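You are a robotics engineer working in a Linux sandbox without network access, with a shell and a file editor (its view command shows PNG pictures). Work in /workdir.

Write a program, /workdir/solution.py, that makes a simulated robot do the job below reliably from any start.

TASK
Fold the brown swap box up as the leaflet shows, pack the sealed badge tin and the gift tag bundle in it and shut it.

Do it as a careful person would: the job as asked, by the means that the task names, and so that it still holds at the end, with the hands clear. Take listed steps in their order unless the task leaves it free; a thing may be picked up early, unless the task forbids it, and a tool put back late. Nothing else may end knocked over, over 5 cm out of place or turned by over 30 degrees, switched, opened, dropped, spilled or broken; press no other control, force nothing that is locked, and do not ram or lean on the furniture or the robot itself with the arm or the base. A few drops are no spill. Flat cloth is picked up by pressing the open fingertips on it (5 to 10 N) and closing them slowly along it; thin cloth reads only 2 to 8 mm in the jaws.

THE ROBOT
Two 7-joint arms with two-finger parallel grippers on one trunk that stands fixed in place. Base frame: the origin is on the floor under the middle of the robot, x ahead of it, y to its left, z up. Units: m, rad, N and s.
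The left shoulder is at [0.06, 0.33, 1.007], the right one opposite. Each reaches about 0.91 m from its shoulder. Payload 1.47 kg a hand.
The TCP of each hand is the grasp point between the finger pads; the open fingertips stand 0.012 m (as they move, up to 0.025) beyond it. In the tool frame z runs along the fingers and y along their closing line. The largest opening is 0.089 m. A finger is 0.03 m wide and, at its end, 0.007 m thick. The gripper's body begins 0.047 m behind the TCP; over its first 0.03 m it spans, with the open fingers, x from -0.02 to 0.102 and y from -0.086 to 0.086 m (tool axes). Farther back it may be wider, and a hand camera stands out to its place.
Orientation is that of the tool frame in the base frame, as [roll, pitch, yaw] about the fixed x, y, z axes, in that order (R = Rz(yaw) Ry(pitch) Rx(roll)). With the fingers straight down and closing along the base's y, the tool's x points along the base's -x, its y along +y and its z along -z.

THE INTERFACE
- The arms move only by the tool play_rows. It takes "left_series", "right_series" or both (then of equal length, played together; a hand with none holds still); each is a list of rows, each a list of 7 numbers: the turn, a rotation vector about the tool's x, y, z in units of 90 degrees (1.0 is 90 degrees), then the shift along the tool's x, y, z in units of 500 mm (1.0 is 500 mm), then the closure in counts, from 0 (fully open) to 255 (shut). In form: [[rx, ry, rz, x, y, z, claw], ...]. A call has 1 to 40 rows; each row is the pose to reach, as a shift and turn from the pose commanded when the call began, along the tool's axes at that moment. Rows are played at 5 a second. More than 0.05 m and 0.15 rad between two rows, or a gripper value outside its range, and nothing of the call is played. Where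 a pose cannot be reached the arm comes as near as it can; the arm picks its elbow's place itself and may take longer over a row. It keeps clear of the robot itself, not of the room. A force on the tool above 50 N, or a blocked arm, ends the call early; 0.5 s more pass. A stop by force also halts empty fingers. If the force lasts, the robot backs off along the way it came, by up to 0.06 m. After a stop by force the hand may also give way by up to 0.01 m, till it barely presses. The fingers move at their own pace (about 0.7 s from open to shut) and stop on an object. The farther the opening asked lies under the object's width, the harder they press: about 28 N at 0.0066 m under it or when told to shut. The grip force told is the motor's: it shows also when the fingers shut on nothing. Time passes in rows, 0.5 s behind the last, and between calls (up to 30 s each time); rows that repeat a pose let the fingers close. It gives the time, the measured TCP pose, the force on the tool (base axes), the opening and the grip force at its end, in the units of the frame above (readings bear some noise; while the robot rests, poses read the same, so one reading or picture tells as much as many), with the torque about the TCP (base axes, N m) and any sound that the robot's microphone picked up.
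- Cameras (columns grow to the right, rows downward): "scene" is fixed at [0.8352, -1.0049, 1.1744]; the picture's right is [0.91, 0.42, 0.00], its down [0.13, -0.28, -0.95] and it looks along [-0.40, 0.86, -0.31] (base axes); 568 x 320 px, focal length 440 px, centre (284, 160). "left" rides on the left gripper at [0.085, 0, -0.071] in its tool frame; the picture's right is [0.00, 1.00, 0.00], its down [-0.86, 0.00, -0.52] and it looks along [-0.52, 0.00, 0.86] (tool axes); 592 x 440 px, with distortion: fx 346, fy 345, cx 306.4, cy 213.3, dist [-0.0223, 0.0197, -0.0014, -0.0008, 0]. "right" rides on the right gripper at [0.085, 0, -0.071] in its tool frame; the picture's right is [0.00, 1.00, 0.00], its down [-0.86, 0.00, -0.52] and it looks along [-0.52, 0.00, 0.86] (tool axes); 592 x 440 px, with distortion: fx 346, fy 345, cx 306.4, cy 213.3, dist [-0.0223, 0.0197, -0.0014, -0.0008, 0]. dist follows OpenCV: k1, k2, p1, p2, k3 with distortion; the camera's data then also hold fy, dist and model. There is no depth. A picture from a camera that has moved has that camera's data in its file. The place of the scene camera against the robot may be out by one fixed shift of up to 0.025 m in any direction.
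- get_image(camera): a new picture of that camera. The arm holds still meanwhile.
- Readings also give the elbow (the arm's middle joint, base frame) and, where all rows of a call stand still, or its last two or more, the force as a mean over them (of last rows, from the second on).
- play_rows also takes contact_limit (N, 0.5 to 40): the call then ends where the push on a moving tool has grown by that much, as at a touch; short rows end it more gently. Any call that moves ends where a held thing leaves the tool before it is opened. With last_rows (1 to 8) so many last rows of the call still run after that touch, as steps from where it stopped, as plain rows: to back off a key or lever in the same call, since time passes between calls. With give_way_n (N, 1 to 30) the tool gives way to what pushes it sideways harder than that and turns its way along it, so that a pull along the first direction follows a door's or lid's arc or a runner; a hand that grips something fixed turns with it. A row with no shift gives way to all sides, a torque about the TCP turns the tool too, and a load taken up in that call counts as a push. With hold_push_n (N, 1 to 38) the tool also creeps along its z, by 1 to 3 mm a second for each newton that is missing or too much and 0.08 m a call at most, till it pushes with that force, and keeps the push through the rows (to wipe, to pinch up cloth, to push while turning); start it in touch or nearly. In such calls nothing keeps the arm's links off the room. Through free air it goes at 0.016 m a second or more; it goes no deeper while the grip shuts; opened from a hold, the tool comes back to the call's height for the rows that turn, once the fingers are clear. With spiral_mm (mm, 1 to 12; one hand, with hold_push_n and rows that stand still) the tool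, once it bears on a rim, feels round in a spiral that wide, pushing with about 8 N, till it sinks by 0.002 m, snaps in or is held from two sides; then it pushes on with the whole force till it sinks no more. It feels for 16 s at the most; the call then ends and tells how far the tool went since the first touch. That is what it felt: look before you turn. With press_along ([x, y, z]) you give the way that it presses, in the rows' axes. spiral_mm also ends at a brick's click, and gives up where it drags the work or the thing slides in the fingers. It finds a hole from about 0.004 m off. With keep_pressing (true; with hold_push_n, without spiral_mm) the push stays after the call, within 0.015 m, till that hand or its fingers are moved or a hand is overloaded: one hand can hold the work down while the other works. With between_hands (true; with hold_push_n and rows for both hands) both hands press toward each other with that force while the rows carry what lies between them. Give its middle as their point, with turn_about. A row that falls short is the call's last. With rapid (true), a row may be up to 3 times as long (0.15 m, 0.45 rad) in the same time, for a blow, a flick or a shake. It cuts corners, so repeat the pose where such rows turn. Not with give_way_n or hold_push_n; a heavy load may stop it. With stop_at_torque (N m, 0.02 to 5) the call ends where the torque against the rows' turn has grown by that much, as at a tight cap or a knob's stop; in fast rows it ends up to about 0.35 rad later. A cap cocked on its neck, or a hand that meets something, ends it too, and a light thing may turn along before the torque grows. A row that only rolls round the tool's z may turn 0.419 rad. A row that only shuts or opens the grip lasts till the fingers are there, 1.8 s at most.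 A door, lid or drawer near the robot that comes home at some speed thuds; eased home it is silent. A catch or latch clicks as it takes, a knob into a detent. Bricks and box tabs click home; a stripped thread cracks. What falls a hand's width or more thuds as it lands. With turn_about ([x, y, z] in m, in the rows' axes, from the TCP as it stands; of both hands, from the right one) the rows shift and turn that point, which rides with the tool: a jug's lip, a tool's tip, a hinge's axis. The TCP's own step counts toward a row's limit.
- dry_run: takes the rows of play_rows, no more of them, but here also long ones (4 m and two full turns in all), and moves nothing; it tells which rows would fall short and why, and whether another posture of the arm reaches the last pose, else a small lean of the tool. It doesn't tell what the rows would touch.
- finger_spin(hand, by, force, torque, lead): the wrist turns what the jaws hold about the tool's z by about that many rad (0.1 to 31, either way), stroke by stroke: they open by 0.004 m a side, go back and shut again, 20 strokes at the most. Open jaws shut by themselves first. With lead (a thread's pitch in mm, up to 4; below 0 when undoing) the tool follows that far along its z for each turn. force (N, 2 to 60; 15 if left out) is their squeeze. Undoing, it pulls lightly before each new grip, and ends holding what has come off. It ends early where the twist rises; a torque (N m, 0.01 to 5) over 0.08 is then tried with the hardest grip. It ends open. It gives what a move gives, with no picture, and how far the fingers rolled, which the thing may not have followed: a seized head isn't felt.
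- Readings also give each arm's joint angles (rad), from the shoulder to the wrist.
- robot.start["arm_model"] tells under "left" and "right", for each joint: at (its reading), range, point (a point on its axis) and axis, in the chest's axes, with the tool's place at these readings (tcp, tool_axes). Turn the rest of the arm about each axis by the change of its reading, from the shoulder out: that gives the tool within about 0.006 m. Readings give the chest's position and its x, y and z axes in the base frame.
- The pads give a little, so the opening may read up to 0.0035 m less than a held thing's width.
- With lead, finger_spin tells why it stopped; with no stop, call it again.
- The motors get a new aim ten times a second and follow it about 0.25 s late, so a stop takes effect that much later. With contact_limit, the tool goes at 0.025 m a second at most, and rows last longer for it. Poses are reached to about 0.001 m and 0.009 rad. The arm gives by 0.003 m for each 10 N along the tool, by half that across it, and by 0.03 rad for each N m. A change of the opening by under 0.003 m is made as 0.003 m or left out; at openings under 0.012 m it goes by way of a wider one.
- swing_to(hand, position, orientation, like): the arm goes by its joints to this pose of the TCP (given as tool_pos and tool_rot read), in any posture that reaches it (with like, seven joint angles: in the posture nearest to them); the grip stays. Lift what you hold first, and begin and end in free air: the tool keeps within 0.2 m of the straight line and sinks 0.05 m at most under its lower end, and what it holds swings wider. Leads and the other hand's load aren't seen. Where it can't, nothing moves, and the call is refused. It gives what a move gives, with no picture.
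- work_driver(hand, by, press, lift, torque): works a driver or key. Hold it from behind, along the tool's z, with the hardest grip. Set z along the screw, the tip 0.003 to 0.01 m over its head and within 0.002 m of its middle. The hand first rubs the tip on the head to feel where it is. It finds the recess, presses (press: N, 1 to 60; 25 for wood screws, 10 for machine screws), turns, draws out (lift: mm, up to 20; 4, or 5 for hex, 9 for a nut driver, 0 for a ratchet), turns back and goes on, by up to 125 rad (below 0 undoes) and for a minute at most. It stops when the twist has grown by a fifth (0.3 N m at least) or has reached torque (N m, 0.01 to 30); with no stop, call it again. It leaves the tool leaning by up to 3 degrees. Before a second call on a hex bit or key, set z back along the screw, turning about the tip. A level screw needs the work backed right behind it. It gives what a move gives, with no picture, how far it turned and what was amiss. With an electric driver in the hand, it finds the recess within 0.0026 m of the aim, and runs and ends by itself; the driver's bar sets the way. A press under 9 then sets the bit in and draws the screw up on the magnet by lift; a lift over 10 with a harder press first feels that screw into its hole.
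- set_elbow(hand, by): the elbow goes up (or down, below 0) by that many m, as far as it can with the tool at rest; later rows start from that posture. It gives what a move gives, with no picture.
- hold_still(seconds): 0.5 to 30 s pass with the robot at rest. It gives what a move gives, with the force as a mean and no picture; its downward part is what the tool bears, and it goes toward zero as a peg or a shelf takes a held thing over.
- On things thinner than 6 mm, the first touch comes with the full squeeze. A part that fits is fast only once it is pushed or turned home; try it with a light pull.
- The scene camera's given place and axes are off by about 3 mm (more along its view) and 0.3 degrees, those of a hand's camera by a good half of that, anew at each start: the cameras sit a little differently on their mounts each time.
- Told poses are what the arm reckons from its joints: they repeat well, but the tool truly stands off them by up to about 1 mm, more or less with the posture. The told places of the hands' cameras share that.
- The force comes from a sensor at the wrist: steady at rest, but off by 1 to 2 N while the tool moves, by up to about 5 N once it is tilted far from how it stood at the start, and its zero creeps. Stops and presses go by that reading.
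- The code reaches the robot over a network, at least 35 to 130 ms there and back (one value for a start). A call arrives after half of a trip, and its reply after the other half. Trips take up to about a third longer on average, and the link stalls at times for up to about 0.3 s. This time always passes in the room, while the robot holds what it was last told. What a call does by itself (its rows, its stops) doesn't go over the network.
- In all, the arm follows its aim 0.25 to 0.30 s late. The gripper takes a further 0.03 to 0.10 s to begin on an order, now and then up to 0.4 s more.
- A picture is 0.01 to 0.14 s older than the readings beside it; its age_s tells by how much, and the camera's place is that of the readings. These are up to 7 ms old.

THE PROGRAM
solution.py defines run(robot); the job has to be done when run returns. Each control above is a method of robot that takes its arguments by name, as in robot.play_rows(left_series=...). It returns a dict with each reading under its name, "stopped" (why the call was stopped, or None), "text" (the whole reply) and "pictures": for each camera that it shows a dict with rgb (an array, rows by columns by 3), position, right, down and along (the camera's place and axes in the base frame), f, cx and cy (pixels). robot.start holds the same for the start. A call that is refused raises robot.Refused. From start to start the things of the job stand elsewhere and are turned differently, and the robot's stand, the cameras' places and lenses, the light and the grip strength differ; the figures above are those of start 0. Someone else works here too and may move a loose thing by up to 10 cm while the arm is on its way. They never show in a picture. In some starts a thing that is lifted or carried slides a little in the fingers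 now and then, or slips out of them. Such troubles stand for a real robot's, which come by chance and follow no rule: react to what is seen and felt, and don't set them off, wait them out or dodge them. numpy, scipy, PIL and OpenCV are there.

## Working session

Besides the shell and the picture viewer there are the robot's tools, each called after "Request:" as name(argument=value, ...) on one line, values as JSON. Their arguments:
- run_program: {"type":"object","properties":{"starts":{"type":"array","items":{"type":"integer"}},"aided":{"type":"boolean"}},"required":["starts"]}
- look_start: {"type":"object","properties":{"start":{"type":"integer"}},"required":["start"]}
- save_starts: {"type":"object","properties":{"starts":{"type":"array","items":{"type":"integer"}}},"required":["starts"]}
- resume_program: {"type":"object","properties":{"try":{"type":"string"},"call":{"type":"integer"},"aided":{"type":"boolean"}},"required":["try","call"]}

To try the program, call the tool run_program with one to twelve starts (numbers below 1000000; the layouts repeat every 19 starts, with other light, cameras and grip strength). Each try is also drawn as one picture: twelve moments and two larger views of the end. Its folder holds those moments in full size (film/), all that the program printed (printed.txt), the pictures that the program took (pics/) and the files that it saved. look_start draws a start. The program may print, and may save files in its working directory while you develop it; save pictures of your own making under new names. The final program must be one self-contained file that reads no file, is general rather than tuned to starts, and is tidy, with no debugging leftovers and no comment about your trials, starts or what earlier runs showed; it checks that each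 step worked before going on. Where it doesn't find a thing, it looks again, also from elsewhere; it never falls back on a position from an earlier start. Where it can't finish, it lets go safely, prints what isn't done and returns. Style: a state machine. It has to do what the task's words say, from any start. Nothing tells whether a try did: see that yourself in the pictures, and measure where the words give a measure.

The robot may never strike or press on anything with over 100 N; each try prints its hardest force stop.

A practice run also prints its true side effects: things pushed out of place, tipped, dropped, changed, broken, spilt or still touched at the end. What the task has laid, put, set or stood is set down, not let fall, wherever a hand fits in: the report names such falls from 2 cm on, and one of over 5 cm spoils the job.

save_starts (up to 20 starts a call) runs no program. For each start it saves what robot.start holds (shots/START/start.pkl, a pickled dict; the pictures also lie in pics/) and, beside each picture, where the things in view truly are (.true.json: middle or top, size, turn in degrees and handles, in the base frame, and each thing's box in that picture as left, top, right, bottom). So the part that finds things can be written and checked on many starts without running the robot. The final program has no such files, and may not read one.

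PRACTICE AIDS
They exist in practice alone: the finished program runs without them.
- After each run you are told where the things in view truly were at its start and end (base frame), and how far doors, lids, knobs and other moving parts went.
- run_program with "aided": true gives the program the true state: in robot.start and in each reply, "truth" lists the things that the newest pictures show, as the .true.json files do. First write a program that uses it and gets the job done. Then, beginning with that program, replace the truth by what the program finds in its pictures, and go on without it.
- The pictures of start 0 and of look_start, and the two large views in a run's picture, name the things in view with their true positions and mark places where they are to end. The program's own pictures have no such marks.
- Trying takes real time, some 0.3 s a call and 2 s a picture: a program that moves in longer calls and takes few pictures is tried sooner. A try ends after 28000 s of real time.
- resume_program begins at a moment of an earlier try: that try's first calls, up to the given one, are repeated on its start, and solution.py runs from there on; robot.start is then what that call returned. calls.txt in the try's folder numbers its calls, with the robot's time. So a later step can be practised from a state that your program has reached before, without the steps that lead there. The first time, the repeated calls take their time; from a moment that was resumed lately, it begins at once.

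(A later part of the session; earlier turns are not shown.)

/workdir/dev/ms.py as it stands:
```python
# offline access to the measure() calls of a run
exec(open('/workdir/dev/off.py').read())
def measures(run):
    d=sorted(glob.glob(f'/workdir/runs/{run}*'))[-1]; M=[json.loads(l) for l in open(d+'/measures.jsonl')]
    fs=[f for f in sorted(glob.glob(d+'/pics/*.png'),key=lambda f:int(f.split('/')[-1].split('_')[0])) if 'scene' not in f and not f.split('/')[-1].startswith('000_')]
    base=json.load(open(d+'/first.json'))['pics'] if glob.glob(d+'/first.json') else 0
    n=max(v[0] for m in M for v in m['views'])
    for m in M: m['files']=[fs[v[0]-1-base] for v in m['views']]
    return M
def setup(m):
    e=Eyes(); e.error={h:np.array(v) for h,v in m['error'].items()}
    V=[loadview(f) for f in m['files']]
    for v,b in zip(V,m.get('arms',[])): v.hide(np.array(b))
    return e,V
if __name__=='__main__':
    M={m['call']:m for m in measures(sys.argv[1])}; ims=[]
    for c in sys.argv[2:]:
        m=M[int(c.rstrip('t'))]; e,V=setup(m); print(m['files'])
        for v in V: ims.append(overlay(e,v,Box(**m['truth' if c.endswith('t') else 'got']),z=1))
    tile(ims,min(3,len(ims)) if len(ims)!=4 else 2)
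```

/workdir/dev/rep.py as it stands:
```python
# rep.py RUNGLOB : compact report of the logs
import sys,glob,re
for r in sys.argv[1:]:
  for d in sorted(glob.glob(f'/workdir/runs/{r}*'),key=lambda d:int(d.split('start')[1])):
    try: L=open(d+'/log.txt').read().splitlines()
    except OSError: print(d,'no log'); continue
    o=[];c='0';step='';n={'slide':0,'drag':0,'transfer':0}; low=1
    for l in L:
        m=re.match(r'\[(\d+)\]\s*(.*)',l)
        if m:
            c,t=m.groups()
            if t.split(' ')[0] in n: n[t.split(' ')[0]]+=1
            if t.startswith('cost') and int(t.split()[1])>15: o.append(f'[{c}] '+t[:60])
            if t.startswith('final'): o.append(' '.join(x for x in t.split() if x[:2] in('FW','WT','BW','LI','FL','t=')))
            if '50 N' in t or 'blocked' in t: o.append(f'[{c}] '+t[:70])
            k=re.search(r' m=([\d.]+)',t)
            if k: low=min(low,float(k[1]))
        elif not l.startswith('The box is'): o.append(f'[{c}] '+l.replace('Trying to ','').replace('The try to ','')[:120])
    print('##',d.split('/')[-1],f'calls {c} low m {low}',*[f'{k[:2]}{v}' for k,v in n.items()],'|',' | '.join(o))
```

Request:
run_program(starts=[16,6,9,10,2,4,13,17], aided=true)

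```text
start 16: the program ran to its end; ended at 1552 s after 772 calls; force stops 0; side effects: none; picture: runs/072_start16/film.png
truly, at the start (base frame, m): brown swap box middle [0.438, -0.284, 0.737], turned -169.0 degrees; sealed badge tin middle [0.686, -0.62, 0.743], turned 162.0 degrees; brown swap box inside top [0.438, -0.285, 0.738], turned -169.0 degrees; gift tag bundle middle [0.619, -0.182, 0.743], turned -92.0 degrees; brown swap box inner wall middle [0.41, -0.138, 0.737], turned to 0.0 degrees (shut 90.0, open 0.0); brown swap box wall top middle [0.415, -0.163, 0.737], turned to -0.0 degrees (shut 90.0, open 0.0); brown swap box left front ear middle [0.515, -0.167, 0.737], turned to -0.0 degrees (shut 90.0, open 0.0); brown swap box front wall middle [0.419, -0.187, 0.737], turned to -0.2 degrees (shut 90.0, open 0.0); brown swap box right lid wing middle [0.388, -0.491, 0.737], turned to 0.0 degrees (shut 90.0, open 0.0); brown swap box right back ear middle [0.36, -0.398, 0.737], turned to 0.0 degrees (shut 90.0, open 0.0); brown swap box lid middle [0.474, -0.471, 0.737], turned to 0.0 degrees (shut 90.0, open 0.0); brown swap box lid flap middle [0.49, -0.558, 0.737], turned to 0.1 degrees (shut 90.0, open 0.0); brown swap box right front ear middle [0.323, -0.203, 0.737], turned to -0.0 degrees (shut 90.0, open 0.0); felt pen middle [0.544, -0.716, 0.86], turned -91.0 degrees; tape measure case middle [0.28, -0.221, 0.771], turned -75.0 degrees; brown swap box back wall middle [0.456, -0.38, 0.737], turned to 0.0 degrees (shut 90.0, open 0.0)
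truly, at the end (base frame, m): brown swap box middle [0.531, -0.2, 0.736], turned 166.0 degrees; brown swap box inside top [0.531, -0.202, 0.738], turned 166.0 degrees; felt pen middle [0.544, -0.716, 0.86], turned -91.0 degrees; felt pen middle [0.534, -0.768, 0.86], turned -90.0 degrees; felt pen middle [0.596, -0.726, 0.86], turned -90.0 degrees; black caddy cup middle [0.565, -0.747, 0.827], turned -90.0 degrees; felt pen middle [0.586, -0.778, 0.86], turned -91.0 degrees; tape measure case middle [0.28, -0.221, 0.771], turned -75.0 degrees
truly, parts that move: brown swap box inner wall turns from 90 (shut) to 0 (open) degrees: 0 at the start, 0 to 129.4 on the way, 93.9 at the end; brown swap box wall top turns from 90 (shut) to 0 (open) degrees: -0 at the start, -0.4 to 86.8 on the way, 85.2 at the end; brown swap box left front ear turns from 90 (shut) to 0 (open) degrees: -0 at the start, -7.2 to 90.9 on the way, 89.5 at the end; brown swap box front wall turns from 90 (shut) to 0 (open) degrees: -0.2 at the start, -0.2 to 90.7 on the way, 89.3 at the end; brown swap box right lid wing turns from 90 (shut) to 0 (open) degrees: 0 at the start, 0 to 162.2 on the way, 88.8 at the end; brown swap box right back ear turns from 90 (shut) to 0 (open) degrees: 0 at the start, -16.8 to 96.4 on the way, 89.5 at the end; brown swap box lid turns from 90 (shut) to 0 (open) degrees: 0 at the start, -0.6 to 93.4 on the way, 93.4 at the end; brown swap box lid flap turns from 90 (shut) to 0 (open) degrees: 0.1 at the start, -1.4 to 108.3 on the way, 86.6 at the end
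Trying to raise the front wall: the finger slid off the card's edge
The box is folded, packed and shut.

start 6: the program ran to its end; ended at 1176 s after 601 calls; force stops 0; side effects: none; picture: runs/072_start6/film.png
truly, at the start (base frame, m): brown swap box middle [0.553, -0.165, 0.737], turned -148.0 degrees; sealed badge tin middle [0.821, -0.133, 0.743], turned -95.0 degrees; brown swap box inside top [0.554, -0.166, 0.738], turned -148.0 degrees; gift tag bundle middle [0.563, 0.134, 0.743], turned 98.0 degrees; brown swap box inner wall middle [0.475, -0.039, 0.737], turned to 0.0 degrees (shut 90.0, open 0.0); brown swap box wall top middle [0.488, -0.06, 0.737], turned to -0.0 degrees (shut 90.0, open 0.0); tape measure case middle [0.354, -0.099, 0.771], turned -30.0 degrees; brown swap box left front ear middle [0.584, -0.028, 0.737], turned to -0.0 degrees (shut 90.0, open 0.0); brown swap box front wall middle [0.501, -0.081, 0.737], turned to -0.2 degrees (shut 90.0, open 0.0); brown swap box right side middle [0.47, -0.216, 0.737], turned to -0.0 degrees (shut 90.0, open 0.0); brown swap box right front ear middle [0.417, -0.131, 0.737], turned to -0.0 degrees (shut 90.0, open 0.0); brown swap box right back ear middle [0.521, -0.299, 0.737], turned to 0.0 degrees (shut 90.0, open 0.0); brown swap box left side middle [0.637, -0.113, 0.737], turned to -0.0 degrees (shut 90.0, open 0.0); brown swap box back wall middle [0.605, -0.248, 0.737], turned to 0.0 degrees (shut 90.0, open 0.0); brown swap box right lid wing middle [0.58, -0.376, 0.737], turned to 0.0 degrees (shut 90.0, open 0.0); box leaflet middle [0.809, 0.23, 0.859], turned -38.0 degrees
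truly, at the end (base frame, m): brown swap box inside top [0.611, -0.099, 0.738], turned 168.0 degrees
truly, parts that move: brown swap box inner wall turns from 90 (shut) to 0 (open) degrees: 0 at the start, 0 to 132.5 on the way, 94.5 at the end; brown swap box wall top turns from 90 (shut) to 0 (open) degrees: -0 at the start, -0 to 85.8 on the way, 84.5 at the end; brown swap box left front ear turns from 90 (shut) to 0 (open) degrees: -0 at the start, -8.1 to 90.9 on the way, 89.5 at the end; brown swap box front wall turns from 90 (shut) to 0 (open) degrees: -0.2 at the start, -0.2 to 90.7 on the way, 89.3 at the end; brown swap box right side turns from 90 (shut) to 0 (open) degrees: -0 at the start, -0 to 141.7 on the way, 89.3 at the end; brown swap box right front ear turns from 90 (shut) to 0 (open) degrees: -0 at the start, -13.7 to 90.9 on the way, 89.5 at the end; brown swap box right back ear turns from 90 (shut) to 0 (open) degrees: 0 at the start, -13.6 to 99.5 on the way, 89.3 at the end; brown swap box left side turns from 90 (shut) to 0 (open) degrees: -0 at the start, -0 to 139.1 on the way, 89.3 at the end
The box is folded, packed and shut.

start 9: the program ran to its end; ended at 1503 s after 753 calls; force stops 0; side effects: none; picture: runs/072_start9/film.png
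truly, at the start (base frame, m): brown swap box middle [0.412, -0.348, 0.736], turned -119.0 degrees; sealed badge tin middle [0.675, -0.509, 0.746], turned 61.0 degrees; brown swap box inside top [0.413, -0.349, 0.738], turned -119.0 degrees; gift tag bundle middle [0.469, -0.156, 0.743], turned -70.0 degrees; brown swap box right side middle [0.364, -0.434, 0.736], turned to 0.0 degrees (shut 90.0, open 0.0); brown swap box right back ear middle [0.45, -0.481, 0.736], turned to 0.0 degrees (shut 90.0, open 0.0); brown swap box right front ear middle [0.276, -0.386, 0.737], turned to 0.0 degrees (shut 90.0, open 0.0); brown swap box back wall middle [0.498, -0.395, 0.736], turned to -0.0 degrees (shut 90.0, open 0.0); felt pen middle [0.535, -0.668, 0.86], turned -90.0 degrees; felt pen middle [0.596, -0.626, 0.86], turned -90.0 degrees; brown swap box right lid wing middle [0.539, -0.519, 0.737], turned to -0.0 degrees (shut 90.0, open 0.0); brown swap box front wall middle [0.325, -0.301, 0.736], turned to -0.0 degrees (shut 90.0, open 0.0); black caddy cup middle [0.565, -0.647, 0.827], turned -90.0 degrees; brown swap box wall top middle [0.304, -0.289, 0.736], turned to -0.0 degrees (shut 90.0, open 0.0); brown swap box lid middle [0.579, -0.44, 0.737], turned to 0.0 degrees (shut 90.0, open 0.0); brown swap box inner wall middle [0.282, -0.277, 0.736], turned to -0.0 degrees (shut 90.0, open 0.0)
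truly, at the end (base frame, m): brown swap box middle [0.595, -0.112, 0.736], turned 155.0 degrees; brown swap box inside top [0.594, -0.113, 0.738], turned 155.0 degrees; felt pen middle [0.544, -0.616, 0.86], turned -90.0 degrees; felt pen middle [0.535, -0.668, 0.86], turned -90.0 degrees; felt pen middle [0.596, -0.626, 0.86], turned -90.0 degrees; black caddy cup middle [0.565, -0.647, 0.827], turned -90.0 degrees; felt pen middle [0.587, -0.677, 0.86], turned -90.0 degrees; felt pen middle [0.651, -0.645, 0.86], turned -90.0 degrees; black caddy cup middle [0.537, -0.753, 0.827], turned -90.0 degrees; tape measure case middle [0.28, -0.121, 0.771], turned -75.0 degrees; felt pen middle [0.641, -0.697, 0.86], turned -90.0 degrees
truly, parts that move: brown swap box right side turns from 90 (shut) to 0 (open) degrees: 0 at the start, 0 to 144.8 on the way, 89.2 at the end; brown swap box right back ear turns from 90 (shut) to 0 (open) degrees: 0 at the start, -22.5 to 91.3 on the way, 89.3 at the end; brown swap box right front ear turns from 90 (shut) to 0 (open) degrees: 0 at the start, -22.5 to 90.9 on the way, 89.5 at the end; brown swap box back wall turns from 90 (shut) to 0 (open) degrees: -0 at the start, -1.3 to 90.6 on the way, 87.6 at the end; brown swap box right lid wing turns from 90 (shut) to 0 (open) degrees: -0 at the start, -0.2 to 167.7 on the way, 91.3 at the end; brown swap box front wall turns from 90 (shut) to 0 (open) degrees: -0 at the start, -0 to 90.8 on the way, 89.3 at the end; brown swap box wall top turns from 90 (shut) to 0 (open) degrees: -0 at the start, -0.1 to 85.4 on the way, 84.2 at the end; brown swap box lid turns from 90 (shut) to 0 (open) degrees: 0 at the start, -0.4 to 93.2 on the way, 93.2 at the end
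Trying to fold the left side up: the finger slid off the card's edge
Trying to fold the left side up: the finger slid off the card's edge
The box is folded, packed and shut.

start 10: the program ran to its end; ended at 1317 s after 647 calls; force stops 0; side effects: none; picture: runs/072_start10/film.png
truly, at the start (base frame, m): brown swap box middle [0.553, 0.015, 0.736], turned -22.0 degrees; sealed badge tin middle [0.817, 0.031, 0.743], turned -119.0 degrees; brown swap box inside top [0.554, 0.016, 0.738], turned -22.0 degrees; gift tag bundle middle [0.451, 0.208, 0.743], turned -78.0 degrees; brown swap box left lid wing middle [0.544, 0.228, 0.736], turned to 0.0 degrees (shut 90.0, open 0.0); brown swap box left back ear middle [0.499, 0.142, 0.736], turned to 0.0 degrees (shut 90.0, open 0.0); brown swap box inner wall middle [0.498, -0.122, 0.736], turned to 0.0 degrees (shut 90.0, open 0.0); brown swap box wall top middle [0.507, -0.099, 0.736], turned to 0.0 degrees (shut 90.0, open 0.0); brown swap box front wall middle [0.517, -0.076, 0.736], turned to -0.0 degrees (shut 90.0, open 0.0); brown swap box lid middle [0.625, 0.192, 0.736], turned to 0.0 degrees (shut 90.0, open 0.0); brown swap box lid flap middle [0.658, 0.274, 0.736], turned to 0.0 degrees (shut 90.0, open 0.0); brown swap box left front ear middle [0.425, -0.042, 0.736], turned to -0.0 degrees (shut 90.0, open 0.0); brown swap box back wall middle [0.59, 0.106, 0.736], turned to -0.0 degrees (shut 90.0, open 0.0); brown swap box right front ear middle [0.607, -0.115, 0.736], turned to -0.0 degrees (shut 90.0, open 0.0); brown swap box left side middle [0.462, 0.051, 0.736], turned to 0.0 degrees (shut 90.0, open 0.0); tape measure case middle [0.319, 0.007, 0.771], turned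 -30.0 degrees
truly, at the end (base frame, m): brown swap box middle [0.578, -0.099, 0.736], turned 17.0 degrees; sealed badge tin middle [0.817, 0.031, 0.743], turned -119.0 degrees; brown swap box inside top [0.578, -0.097, 0.738], turned 17.0 degrees; gift tag bundle middle [0.522, -0.089, 0.746], turned -163.0 degrees
truly, parts that move: brown swap box left lid wing turns from 90 (shut) to 0 (open) degrees: 0 at the start, 0 to 164.3 on the way, 89.9 at the end; brown swap box left back ear turns from 90 (shut) to 0 (open) degrees: 0 at the start, -15.3 to 92.2 on the way, 87.4 at the end; brown swap box inner wall turns from 90 (shut) to 0 (open) degrees: 0 at the start, 0 to 126.9 on the way, 97.7 at the end; brown swap box wall top turns from 90 (shut) to 0 (open) degrees: 0 at the start, -0.3 to 84.6 on the way, 81.3 at the end; brown swap box front wall turns from 90 (shut) to 0 (open) degrees: -0 at the start, -0.1 to 90.7 on the way, 89.4 at the end; brown swap box lid turns from 90 (shut) to 0 (open) degrees: 0 at the start, -1.1 to 9.9 on the way, -1 at the end; brown swap box lid flap turns from 90 (shut) to 0 (open) degrees: 0 at the start, -1.3 to 49.3 on the way, 47.3 at the end; brown swap box left front ear turns from 90 (shut) to 0 (open) degrees: -0 at the start, -15.3 to 90.9 on the way, 89.5 at the end
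Trying to pack the tags: the fingers missed the tags
Trying to pack the tags: the fingers missed the tags
Trying to pack the tags: the fingers missed the tags
Trying to pack the tags: the fingers missed the tags
Trying to pack the tags: the fingers missed the tags
Trying to pack the tags: the fingers missed the tags
Trying to pack the tags: the fingers missed the tags
Trying to pack the tags: the fingers missed the tags
Not done: pack the tags; pack the tin; shut the lid.

start 2: the program ran to its end; ended at 1314 s after 637 calls; force stops 0; side effects: none; picture: runs/072_start2/film.png
truly, at the start (base frame, m): brown swap box middle [0.6, 0.011, 0.736], turned -30.0 degrees; sealed badge tin middle [0.878, -0.065, 0.743], turned 90.0 degrees; brown swap box inside top [0.601, 0.012, 0.738], turned -30.0 degrees; gift tag bundle middle [0.476, 0.161, 0.743], turned -24.0 degrees; tape measure case middle [0.389, 0.007, 0.771], turned -30.0 degrees; brown swap box inner wall middle [0.526, -0.117, 0.736], turned to 0.0 degrees (shut 90.0, open 0.0); brown swap box wall top middle [0.538, -0.096, 0.736], turned to 0.0 degrees (shut 90.0, open 0.0); brown swap box left front ear middle [0.465, -0.027, 0.736], turned to -0.0 degrees (shut 90.0, open 0.0); brown swap box front wall middle [0.551, -0.075, 0.736], turned to -0.0 degrees (shut 90.0, open 0.0); brown swap box right front ear middle [0.635, -0.125, 0.736], turned to -0.0 degrees (shut 90.0, open 0.0); brown swap box left back ear middle [0.564, 0.144, 0.736], turned to 0.0 degrees (shut 90.0, open 0.0); brown swap box left side middle [0.515, 0.06, 0.736], turned to 0.0 degrees (shut 90.0, open 0.0); brown swap box left lid wing middle [0.62, 0.223, 0.736], turned to 0.0 degrees (shut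 90.0, open 0.0); brown swap box right side middle [0.685, -0.038, 0.736], turned to 0.0 degrees (shut 90.0, open 0.0); brown swap box back wall middle [0.649, 0.096, 0.736], turned to -0.0 degrees (shut 90.0, open 0.0); brown swap box lid middle [0.696, 0.176, 0.736], turned to 0.0 degrees (shut 90.0, open 0.0)
truly, at the end (base frame, m): brown swap box middle [0.554, 0.062, 0.736], turned 7.0 degrees; sealed badge tin middle [0.582, 0.069, 0.746], turned 137.0 degrees; brown swap box inside top [0.554, 0.063, 0.738], turned 7.0 degrees; gift tag bundle middle [0.525, 0.062, 0.746], turned 7.0 degrees
truly, parts that move: brown swap box inner wall turns from 90 (shut) to 0 (open) degrees: 0 at the start, 0 to 135.3 on the way, 94.9 at the end; brown swap box wall top turns from 90 (shut) to 0 (open) degrees: 0 at the start, -0.8 to 85.3 on the way, 84.1 at the end; brown swap box left front ear turns from 90 (shut) to 0 (open) degrees: -0 at the start, -11.9 to 90.8 on the way, 89.5 at the end; brown swap box front wall turns from 90 (shut) to 0 (open) degrees: -0 at the start, -0.1 to 90.8 on the way, 89.3 at the end; brown swap box right front ear turns from 90 (shut) to 0 (open) degrees: -0 at the start, -5.6 to 90.8 on the way, 89.5 at the end; brown swap box left back ear turns from 90 (shut) to 0 (open) degrees: 0 at the start, -11.9 to 90.1 on the way, 86.9 at the end; brown swap box left side turns from 90 (shut) to 0 (open) degrees: 0 at the start, 0 to 140.9 on the way, 88.9 at the end; brown swap box left lid wing turns from 90 (shut) to 0 (open) degrees: 0 at the start, -0.2 to 164 on the way, 90.6 at the end
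Trying to fold the right side up: stopped in row 5 (right hand): the held thing left the tool; the commanded p
Trying to shut the lid: the box does not look as it should
Trying to shut the lid: the box does not look as it should
Trying to shut the lid: the box does not look as it should
Trying to shut the lid: the box does not look as it should
Trying to shut the lid: the box does not look as it should
Trying to shut the lid: the box does not look as it should
Trying to shut the lid: the box does not look as it should
Trying to shut the lid: the box does not look as it should
Not done: shut the lid.

start 4: the program ran to its end; ended at 1298 s after 660 calls; force stops 0; side effects: none; picture: runs/072_start4/film.png
truly, at the start (base frame, m): brown swap box middle [0.5, -0.249, 0.737], turned 116.0 degrees; sealed badge tin middle [0.474, -0.531, 0.743], turned 149.0 degrees; brown swap box inside top [0.499, -0.25, 0.738], turned 116.0 degrees; gift tag bundle middle [0.523, -0.057, 0.743], turned 17.0 degrees; brown swap box left lid wing middle [0.365, -0.414, 0.737], turned to 0.0 degrees (shut 90.0, open 0.0); brown swap box lid flap middle [0.249, -0.373, 0.737], turned to 0.1 degrees (shut 90.0, open 0.0); brown swap box lid middle [0.328, -0.334, 0.737], turned to 0.0 degrees (shut 90.0, open 0.0); brown swap box right front ear middle [0.547, -0.117, 0.737], turned to -0.0 degrees (shut 90.0, open 0.0); felt pen middle [0.544, -0.616, 0.86], turned -90.0 degrees; brown swap box right side middle [0.457, -0.161, 0.737], turned to -0.0 degrees (shut 90.0, open 0.0); brown swap box left back ear middle [0.456, -0.38, 0.737], turned to 0.0 degrees (shut 90.0, open 0.0); tape measure case middle [0.28, -0.121, 0.771], turned -75.0 degrees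; brown swap box back wall middle [0.412, -0.293, 0.737], turned to 0.0 degrees (shut 90.0, open 0.0); felt pen middle [0.535, -0.668, 0.86], turned -90.0 degrees; brown swap box right lid wing middle [0.287, -0.256, 0.737], turned to 0.0 degrees (shut 90.0, open 0.0); brown swap box right back ear middle [0.369, -0.204, 0.737], turned to 0.0 degrees (shut 90.0, open 0.0)
truly, at the end (base frame, m): brown swap box inside top [0.537, -0.113, 0.738], turned 168.0 degrees; felt pen middle [0.544, -0.616, 0.86], turned -90.0 degrees; felt pen middle [0.535, -0.668, 0.86], turned -90.0 degrees; felt pen middle [0.596, -0.626, 0.86], turned -90.0 degrees; black caddy cup middle [0.565, -0.647, 0.827], turned -90.0 degrees; felt pen middle [0.587, -0.677, 0.86], turned -90.0 degrees; black caddy cup middle [0.537, -0.753, 0.827], turned -90.0 degrees; felt pen middle [0.651, -0.645, 0.86], turned -90.0 degrees; felt pen middle [0.641, -0.697, 0.86], turned -90.0 degrees; turning tool caddy basket middle [0.604, -0.714, 0.804], turned to -0.0 degrees (shut 0.0, open 360.0)
truly, parts that move: brown swap box left lid wing turns from 90 (shut) to 0 (open) degrees: 0 at the start, -0.1 to 165.8 on the way, 91.3 at the end; brown swap box lid flap turns from 90 (shut) to 0 (open) degrees: 0.1 at the start, -1.3 to 107.9 on the way, 85.7 at the end; brown swap box lid turns from 90 (shut) to 0 (open) degrees: 0 at the start, -0.4 to 94.1 on the way, 94.1 at the end; brown swap box right front ear turns from 90 (shut) to 0 (open) degrees: -0 at the start, -13.8 to 90.9 on the way, 89.5 at the end; brown swap box right side turns from 90 (shut) to 0 (open) degrees: -0 at the start, -0 to 141.7 on the way, 89.6 at the end; brown swap box left back ear turns from 90 (shut) to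 0 (open) degrees: 0 at the start, -7.1 to 98.6 on the way, 89.4 at the end; brown swap box back wall turns from 90 (shut) to 0 (open) degrees: 0 at the start, -1.2 to 90.6 on the way, 88.6 at the end; brown swap box right lid wing turns from 90 (shut) to 0 (open) degrees: 0 at the start, 0 to 165.4 on the way, 89.8 at the end
The box is folded, packed and shut.

start 13: the program ran to its end; ended at 1578 s after 790 calls; force stops 0; side effects: none; picture: runs/072_start13/film.png
truly, at the start (base frame, m): brown swap box middle [0.641, 0.015, 0.737], turned 176.0 degrees; sealed badge tin middle [0.695, 0.259, 0.743], turned 95.0 degrees; brown swap box inside top [0.64, 0.014, 0.738], turned 176.0 degrees; gift tag bundle middle [0.509, 0.197, 0.743], turned 151.0 degrees; tape measure case middle [0.389, 0.007, 0.771], turned -30.0 degrees; brown swap box right lid wing middle [0.538, -0.171, 0.737], turned to 0.0 degrees (shut 90.0, open 0.0); brown swap box right back ear middle [0.536, -0.074, 0.737], turned to 0.0 degrees (shut 90.0, open 0.0); brown swap box lid middle [0.626, -0.175, 0.737], turned to 0.0 degrees (shut 90.0, open 0.0); brown swap box right side middle [0.543, 0.023, 0.737], turned to -0.0 degrees (shut 90.0, open 0.0); brown swap box back wall middle [0.633, -0.083, 0.737], turned to 0.0 degrees (shut 90.0, open 0.0); brown swap box lid flap middle [0.619, -0.264, 0.737], turned to 0.1 degrees (shut 90.0, open 0.0); brown swap box right front ear middle [0.551, 0.123, 0.737], turned to -0.0 degrees (shut 90.0, open 0.0); brown swap box inner wall middle [0.652, 0.163, 0.737], turned to 0.0 degrees (shut 90.0, open 0.0); brown swap box left lid wing middle [0.714, -0.185, 0.737], turned to 0.0 degrees (shut 90.0, open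 0.0); brown swap box wall top middle [0.65, 0.138, 0.737], turned to -0.0 degrees (shut 90.0, open 0.0); brown swap box left back ear middle [0.731, -0.089, 0.737], turned to 0.0 degrees (shut 90.0, open 0.0)
truly, at the end (base frame, m): brown swap box middle [0.598, 0.006, 0.736], turned -176.0 degrees; sealed badge tin middle [0.629, 0.006, 0.746], turned -107.0 degrees; brown swap box inside top [0.598, 0.004, 0.738], turned -176.0 degrees; gift tag bundle middle [0.568, 0.006, 0.746], turned -176.0 degrees
truly, parts that move: brown swap box right lid wing turns from 90 (shut) to 0 (open) degrees: 0 at the start, -0.1 to 169.7 on the way, 92 at the end; brown swap box right back ear turns from 90 (shut) to 0 (open) degrees: 0 at the start, -23.7 to 90.1 on the way, 87 at the end; brown swap box lid turns from 90 (shut) to 0 (open) degrees: 0 at the start, -0.5 to 86.9 on the way, 45.9 at the end; brown swap box right side turns from 90 (shut) to 0 (open) degrees: -0 at the start, -0 to 145.2 on the way, 89 at the end; brown swap box back wall turns from 90 (shut) to 0 (open) degrees: 0 at the start, -1.7 to 90.6 on the way, 49.8 at the end; brown swap box lid flap turns from 90 (shut) to 0 (open) degrees: 0.1 at the start, -1.3 to 77.8 on the way, 24.7 at the end; brown swap box right front ear turns from 90 (shut) to 0 (open) degrees: -0 at the start, -23.7 to 90.9 on the way, 89.5 at the end; brown swap box inner wall turns from 90 (shut) to 0 (open) degrees: 0 at the start, 0 to 127.5 on the way, 94.8 at the end
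Trying to fold the right side up: the finger slid off the card's edge
Trying to fold the right side up: the finger slid off the card's edge
Trying to fold the right side up: the finger slid off the card's edge
Trying to fold the right side up: the finger slid off the card's edge
Trying to shut the lid: the box does not look as it should
Trying to shut the lid: the box does not look as it should
Trying to shut the lid: the box does not look as it should
Trying to shut the lid: the box does not look as it should
The try to shut the lid did not hold.
Trying to shut the lid: the box does not look as it should
Trying to shut the lid: the box does not look as it should
Trying to shut the lid: the box does not look as it should
Not done: shut the lid.

start 17: the program ran to its end; ended at 1252 s after 613 calls; force stops 0; side effects: none; picture: runs/072_start17/film.png
truly, at the start (base frame, m): brown swap box middle [0.581, 0.003, 0.736], turned -32.0 degrees; sealed badge tin middle [0.861, 0.02, 0.743], turned -51.0 degrees; brown swap box inside top [0.582, 0.004, 0.738], turned -32.0 degrees; gift tag bundle middle [0.425, 0.154, 0.743], turned -167.0 degrees; brown swap box right front ear middle [0.61, -0.134, 0.736], turned to -0.0 degrees (shut 90.0, open 0.0); brown swap box inner wall middle [0.502, -0.122, 0.736], turned to 0.0 degrees (shut 90.0, open 0.0); brown swap box wall top middle [0.515, -0.101, 0.736], turned to 0.0 degrees (shut 90.0, open 0.0); brown swap box front wall middle [0.528, -0.08, 0.736], turned to -0.0 degrees (shut 90.0, open 0.0); brown swap box right side middle [0.664, -0.05, 0.736], turned to 0.0 degrees (shut 90.0, open 0.0); tape measure case middle [0.319, 0.077, 0.771], turned -30.0 degrees; felt pen middle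 [0.856, -0.086, 0.86], turned -45.0 degrees; felt pen middle [0.886, -0.129, 0.86], turned -44.0 degrees; brown swap box left back ear middle [0.551, 0.138, 0.736], turned to 0.0 degrees (shut 90.0, open 0.0); brown swap box left front ear middle [0.444, -0.029, 0.736], turned to -0.0 degrees (shut 90.0, open 0.0); brown swap box left side middle [0.498, 0.056, 0.736], turned to 0.0 degrees (shut 90.0, open 0.0); brown swap box left lid wing middle [0.61, 0.214, 0.736], turned to 0.0 degrees (shut 90.0, open 0.0)
truly, at the end (base frame, m): brown swap box middle [0.545, 0.146, 0.736], turned 28.0 degrees; brown swap box inside top [0.544, 0.148, 0.738], turned 28.0 degrees
truly, parts that move: brown swap box right front ear turns from 90 (shut) to 0 (open) degrees: -0 at the start, -7 to 90.9 on the way, 89.5 at the end; brown swap box inner wall turns from 90 (shut) to 0 (open) degrees: 0 at the start, 0 to 129.8 on the way, 94.8 at the end; brown swap box wall top turns from 90 (shut) to 0 (open) degrees: 0 at the start, 0 to 85.5 on the way, 84.2 at the end; brown swap box front wall turns from 90 (shut) to 0 (open) degrees: -0 at the start, -0.1 to 90.7 on the way, 89.3 at the end; brown swap box right side turns from 90 (shut) to 0 (open) degrees: 0 at the start, 0 to 138.5 on the way, 89.4 at the end; brown swap box left back ear turns from 90 (shut) to 0 (open) degrees: 0 at the start, -15.8 to 90.5 on the way, 89.4 at the end; brown swap box left front ear turns from 90 (shut) to 0 (open) degrees: -0 at the start, -15.8 to 90.9 on the way, 89.5 at the end; brown swap box left side turns from 90 (shut) to 0 (open) degrees: 0 at the start, 0 to 142.6 on the way, 89.4 at the end
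The box is folded, packed and shut.
```

```bash
cd /workdir/dev; python3 rep.py 072
```

```text
## 072_start2 calls 637 low m 0.4 sl1 dr1 tr5 | [85] fold the right side up: stopped in row 5 (right hand): the held thing left the tool; the commanded pose is now the measu | [601] shut the lid: the box does not look as it should | [606] shut the lid: the box does not look as it should | [611] shut the lid: the box does not look as it should | [616] shut the lid: the box does not look as it should | [621] shut the lid: the box does not look as it should | [626] shut the lid: the box does not look as it should | [631] shut the lid: the box does not look as it should | [636] shut the lid: the box does not look as it should | [636] Not done: shut the lid. | FW=89 WT=84 BW=51 LID=45 FL=-5 t=1314
## 072_start4 calls 660 low m 0.3 sl4 dr1 tr6 | FW=89 WT=85 BW=89 LID=94 FL=86 t=1298
## 072_start6 calls 601 low m 0.35 sl2 dr2 tr3 | FW=89 WT=84 BW=87 LID=94 FL=86 t=1176
## 072_start9 calls 753 low m 0.28 sl4 dr1 tr7 | [43] fold the left side up: the finger slid off the card's edge | [121] fold the left side up: the finger slid off the card's edge | FW=89 WT=84 BW=88 LID=93 FL=86 t=1503
## 072_start10 calls 647 low m 0.34 sl2 dr1 tr10 | [516] pack the tags: the fingers missed the tags | [532] pack the tags: the fingers missed the tags | [549] pack the tags: the fingers missed the tags | [566] pack the tags: the fingers missed the tags | [583] pack the tags: the fingers missed the tags | [600] pack the tags: the fingers missed the tags | [617] pack the tags: the fingers missed the tags | [634] pack the tags: the fingers missed the tags | [644] Not done: pack the tags; pack the tin; shut the lid. | FW=89 WT=81 BW=31 LID=-1 FL=47 t=1317
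## 072_start13 calls 790 low m 0.33 sl1 dr3 tr3 | [156] fold the right side up: the finger slid off the card's edge | [185] fold the right side up: the finger slid off the card's edge | [227] fold the right side up: the finger slid off the card's edge | [256] fold the right side up: the finger slid off the card's edge | [739] shut the lid: the box does not look as it should | [744] shut the lid: the box does not look as it should | [749] shut the lid: the box does not look as it should | [754] shut the lid: the box does not look as it should | [759] shut the lid did not hold. | [775] shut the lid: the box does not look as it should | [784] shut the lid: the box does not look as it should | [789] shut the lid: the box does not look as it should | [789] Not done: shut the lid. | FW=89 WT=84 BW=50 LID=46 FL=25 t=1578
## 072_start16 calls 771 low m 0.25 sl10 dr1 tr4 | [307] raise the front wall: the finger slid off the card's edge | [540] cost 19 0l:down{reach: 3} 1r:grip{room: 3} 2r:fold{room: 14} | FW=89 WT=85 BW=89 LID=93 FL=87 t=1552
## 072_start17 calls 613 low m 0.32 sl3 dr1 tr4 | FW=89 WT=84 BW=88 LID=94 FL=86 t=1252
```

```bash
cd /workdir/dev
cd ../runs; awk '/== pack the tags/{f=1} f' 072_start10/log.txt | cut -c1-150 | head -14; awk '$1>=487 && $1<=517' 072_start10/trace.txt | grep play | cut -c1-140
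```

```text
[494] == pack the tags  t=1020 tin err(-5,3) tilt 0
[494]   transfer tags right tilt -12 cost 6.3 [0.362 0.096] 0 -> [ 0.516 -0.086] 14
[509]     done tags err(2,3) tilt 0 tin err(-5,3) tilt 0
[516]   see r70+l71 m=0.38 err(-1.6,-0.0,0.2) W- 99/90
[516] == pack the tags  t=1060 tin err(-5,3) tilt 0
[516]   transfer tags left tilt -12 cost 9.3 [ 0.514 -0.089] 193 -> [ 0.529 -0.116] 15
Trying to pack the tags: the fingers missed the tags
[523] == recover BW=31 off(-16,-1,1)
[532]   see l73+r74 m=0.37 err(-1.6,0.1,0.1) W- 100/90
[532] == pack the tags  t=1091 tin err(-5,3) tilt 0
[532]   transfer tags left tilt 0 cost 1.4 [ 0.518 -0.091] 14 -> [ 0.543 -0.111] 14
Trying to pack the tags: the fingers missed the tags
[540] == recover off(-3,-1,-1)
[549]   see l76+r77 m=0.35 err(-1.7,-0.5,-0.3) W- 100/90
487 play  R[-4,-31,31] w0 F[0,0,0]  
488 play  R[-41,-36,178] w0 F[1,0,0]  
490 play  R[-157,12,295] w89 F[1,0,1]  
497 play  R[-154,198,192] w85 F[0,0,1]  
498 play  R[-135,214,92] w85 F[0,0,0]  
500 play  R[-136,243,40] w85 F[0,0,1] BW=31 @(561, -95, 17) 
501 play contact=6 R[-136,253,17] w85 F[0,0,1]  @(568, -101, 18) 
502 play  R[-136,253,8] w48 F[0,0,1]  @(569, -103, 18) 
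503 play  R[-45,30,67] w48 F[1,0,0]  
505 play  R[-45,29,67] w48 F[1,0,0]  
506 play  R[-43,29,37] w48 F[-2,-2,15] S-=91 
507 play contact=4 R[-42,29,37] w48 F[1,0,1]  stopped in row 3 (right hand): the force
508 play  R[-35,30,40] w62 F[1,0,0]  @(558, -108, 15) 
509 play  R[-35,29,80] w62 F[0,0,0]  
510 play  R[-61,24,185] w62 F[0,0,0]  
512 play  R[-161,45,297] w89 F[1,0,1]  
```

```bash
cd /workdir/runs; for s in 2 13 17; do echo "--- $s"; awk '/== shut the lid/{f=1} f' 072_start$s/log.txt | cut -c1-170 | head -17; done
```

```text
--- 2
[562] == shut the lid  t=1157
[569]     press 26 dz -1.2 Fz 26 WT=85 IW=95
[578]   see l82 m=0.87 err(-1.8,3.2,-0.6) BE+ 98/87
[582]     l raise [-1, 1, 2] BE-=90 BE+=90 BW=91 LID=25 off(-2,3,-1)
[583]     l lower [0, 2, 1] LID=62 off(-2,3,-1)
[586]     r enter [-1, 0, -1] off(-2,4,-1)
[587]     r push [0, -3, -2] LID=58 FL=76 off(-2,4,-1)
[588]     l tuck [-13, 12, 30] LID=60 FL=68 off(-3,4,0)
[589]     r leave [0, -1, -1] LID=79 FL=14 off(-3,4,0)
[590]     l shut [-1, 1, 6] LID=88 FL=-26 off(-3,4,0)
[591]     l leave [-1, 0, 0] BW=74 LID=60 FL=-5 off(-3,4,0)
[601]   see l83+r84 m=0.56 err(-3.2,4.1,0.1) BW 88/51 LID 92/45 FL 84/-5
Trying to shut the lid: the box does not look as it should
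[601] == recover BE-=87 BE+=87 BW=51 LID=45 off(-3,4,0)
[606]   see r85+l86 m=0.45 err(-3.2,4.1,0.2) BW 88/51 LID 92/45 FL 84/-5
Trying to shut the lid: the box does not look as it should
[606] == recover off(-3,4,0)
--- 13
[700] == shut the lid  t=1397 tags err(4,1) tilt 0
[707]     press 26 dz -1.3 Fz 26 WT=85 IW=95
[716]   see r95 m=0.97 err(-2.7,-0.3,0.1)
[720]     r raise [-1, 3, 1] BE+=90 BW=91 LID=27 off(-3,-0,0)
[721]     r lower [1, 2, 2] LID=66 off(-2,-0,0)
[724]     l enter [-1, 1, 0] FL=38
[725]     l push [-2, -4, 1] LID=60 FL=78
[726]     r tuck [11, 11, 28] FL=70
[727]     l leave [-1, 0, 1] LID=82 FL=24
[728]     r shut [3, 3, 10] LID=87 FL=20
[729]     r leave [0, 1, 0] BW=74 LID=61 FL=25
[739]   see l96+r97 m=0.39 err(0.5,1.5,-0.5) BW 88/50 LID 92/46 FL 84/25
Trying to shut the lid: the box does not look as it should
[739] == recover BE+=87 BW=50 LID=46
[744]   see r98+l99 m=0.44 err(0.5,1.8,-0.6) BW 88/50 LID 92/46 FL 84/25
Trying to shut the lid: the box does not look as it should
[744] == recover 
--- 17
[574] == shut the lid  t=1173
[580]     press 26 dz -1.3 Fz 26 WT=86 off(-4,0,-1)
[586]     r down [0, 0, 1] off(-2,2,-0)
[589]   see l85 m=0.86 err(-0.1,1.9,-0.0) BE+ 95/87 W- 104/95
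[593]     l raise [0, 2, 1] BE-=90 BE+=90 BW=91 LID=27
[594]     l lower [-1, 2, 0] LID=65
[597]     r enter [-1, 0, -1] FL=44 off(-1,3,-0)
[598]     r push [1, -4, 0] LID=60 FL=84 off(-1,3,-0)
[599]     l tuck [-2, 3, 7] LID=77 FL=109 off(-1,3,-0)
[600]     r leave [-1, 1, -1] LID=81 FL=94 off(-1,3,-0)
[601]     l shut [-1, 1, 4] LID=93 FL=87 off(-1,4,-0)
[602]     l leave [0, 1, -2] off(-1,4,-0)
[612]   see l86+r87 m=0.39 err(-1.4,1.2,0.1) BW 93/88 LID 89/94 W- 104/95 FL 52/86
[612] == finish 
The box is folded, packed and shut.
[613] final S-=89 S+=89 FE-=90 FE+=90 BE-=89 BE+=89 FW=89 WT=84 IW=95 BW=88 LID=94 W-=95 W+=92 FL=86 t=1252
```

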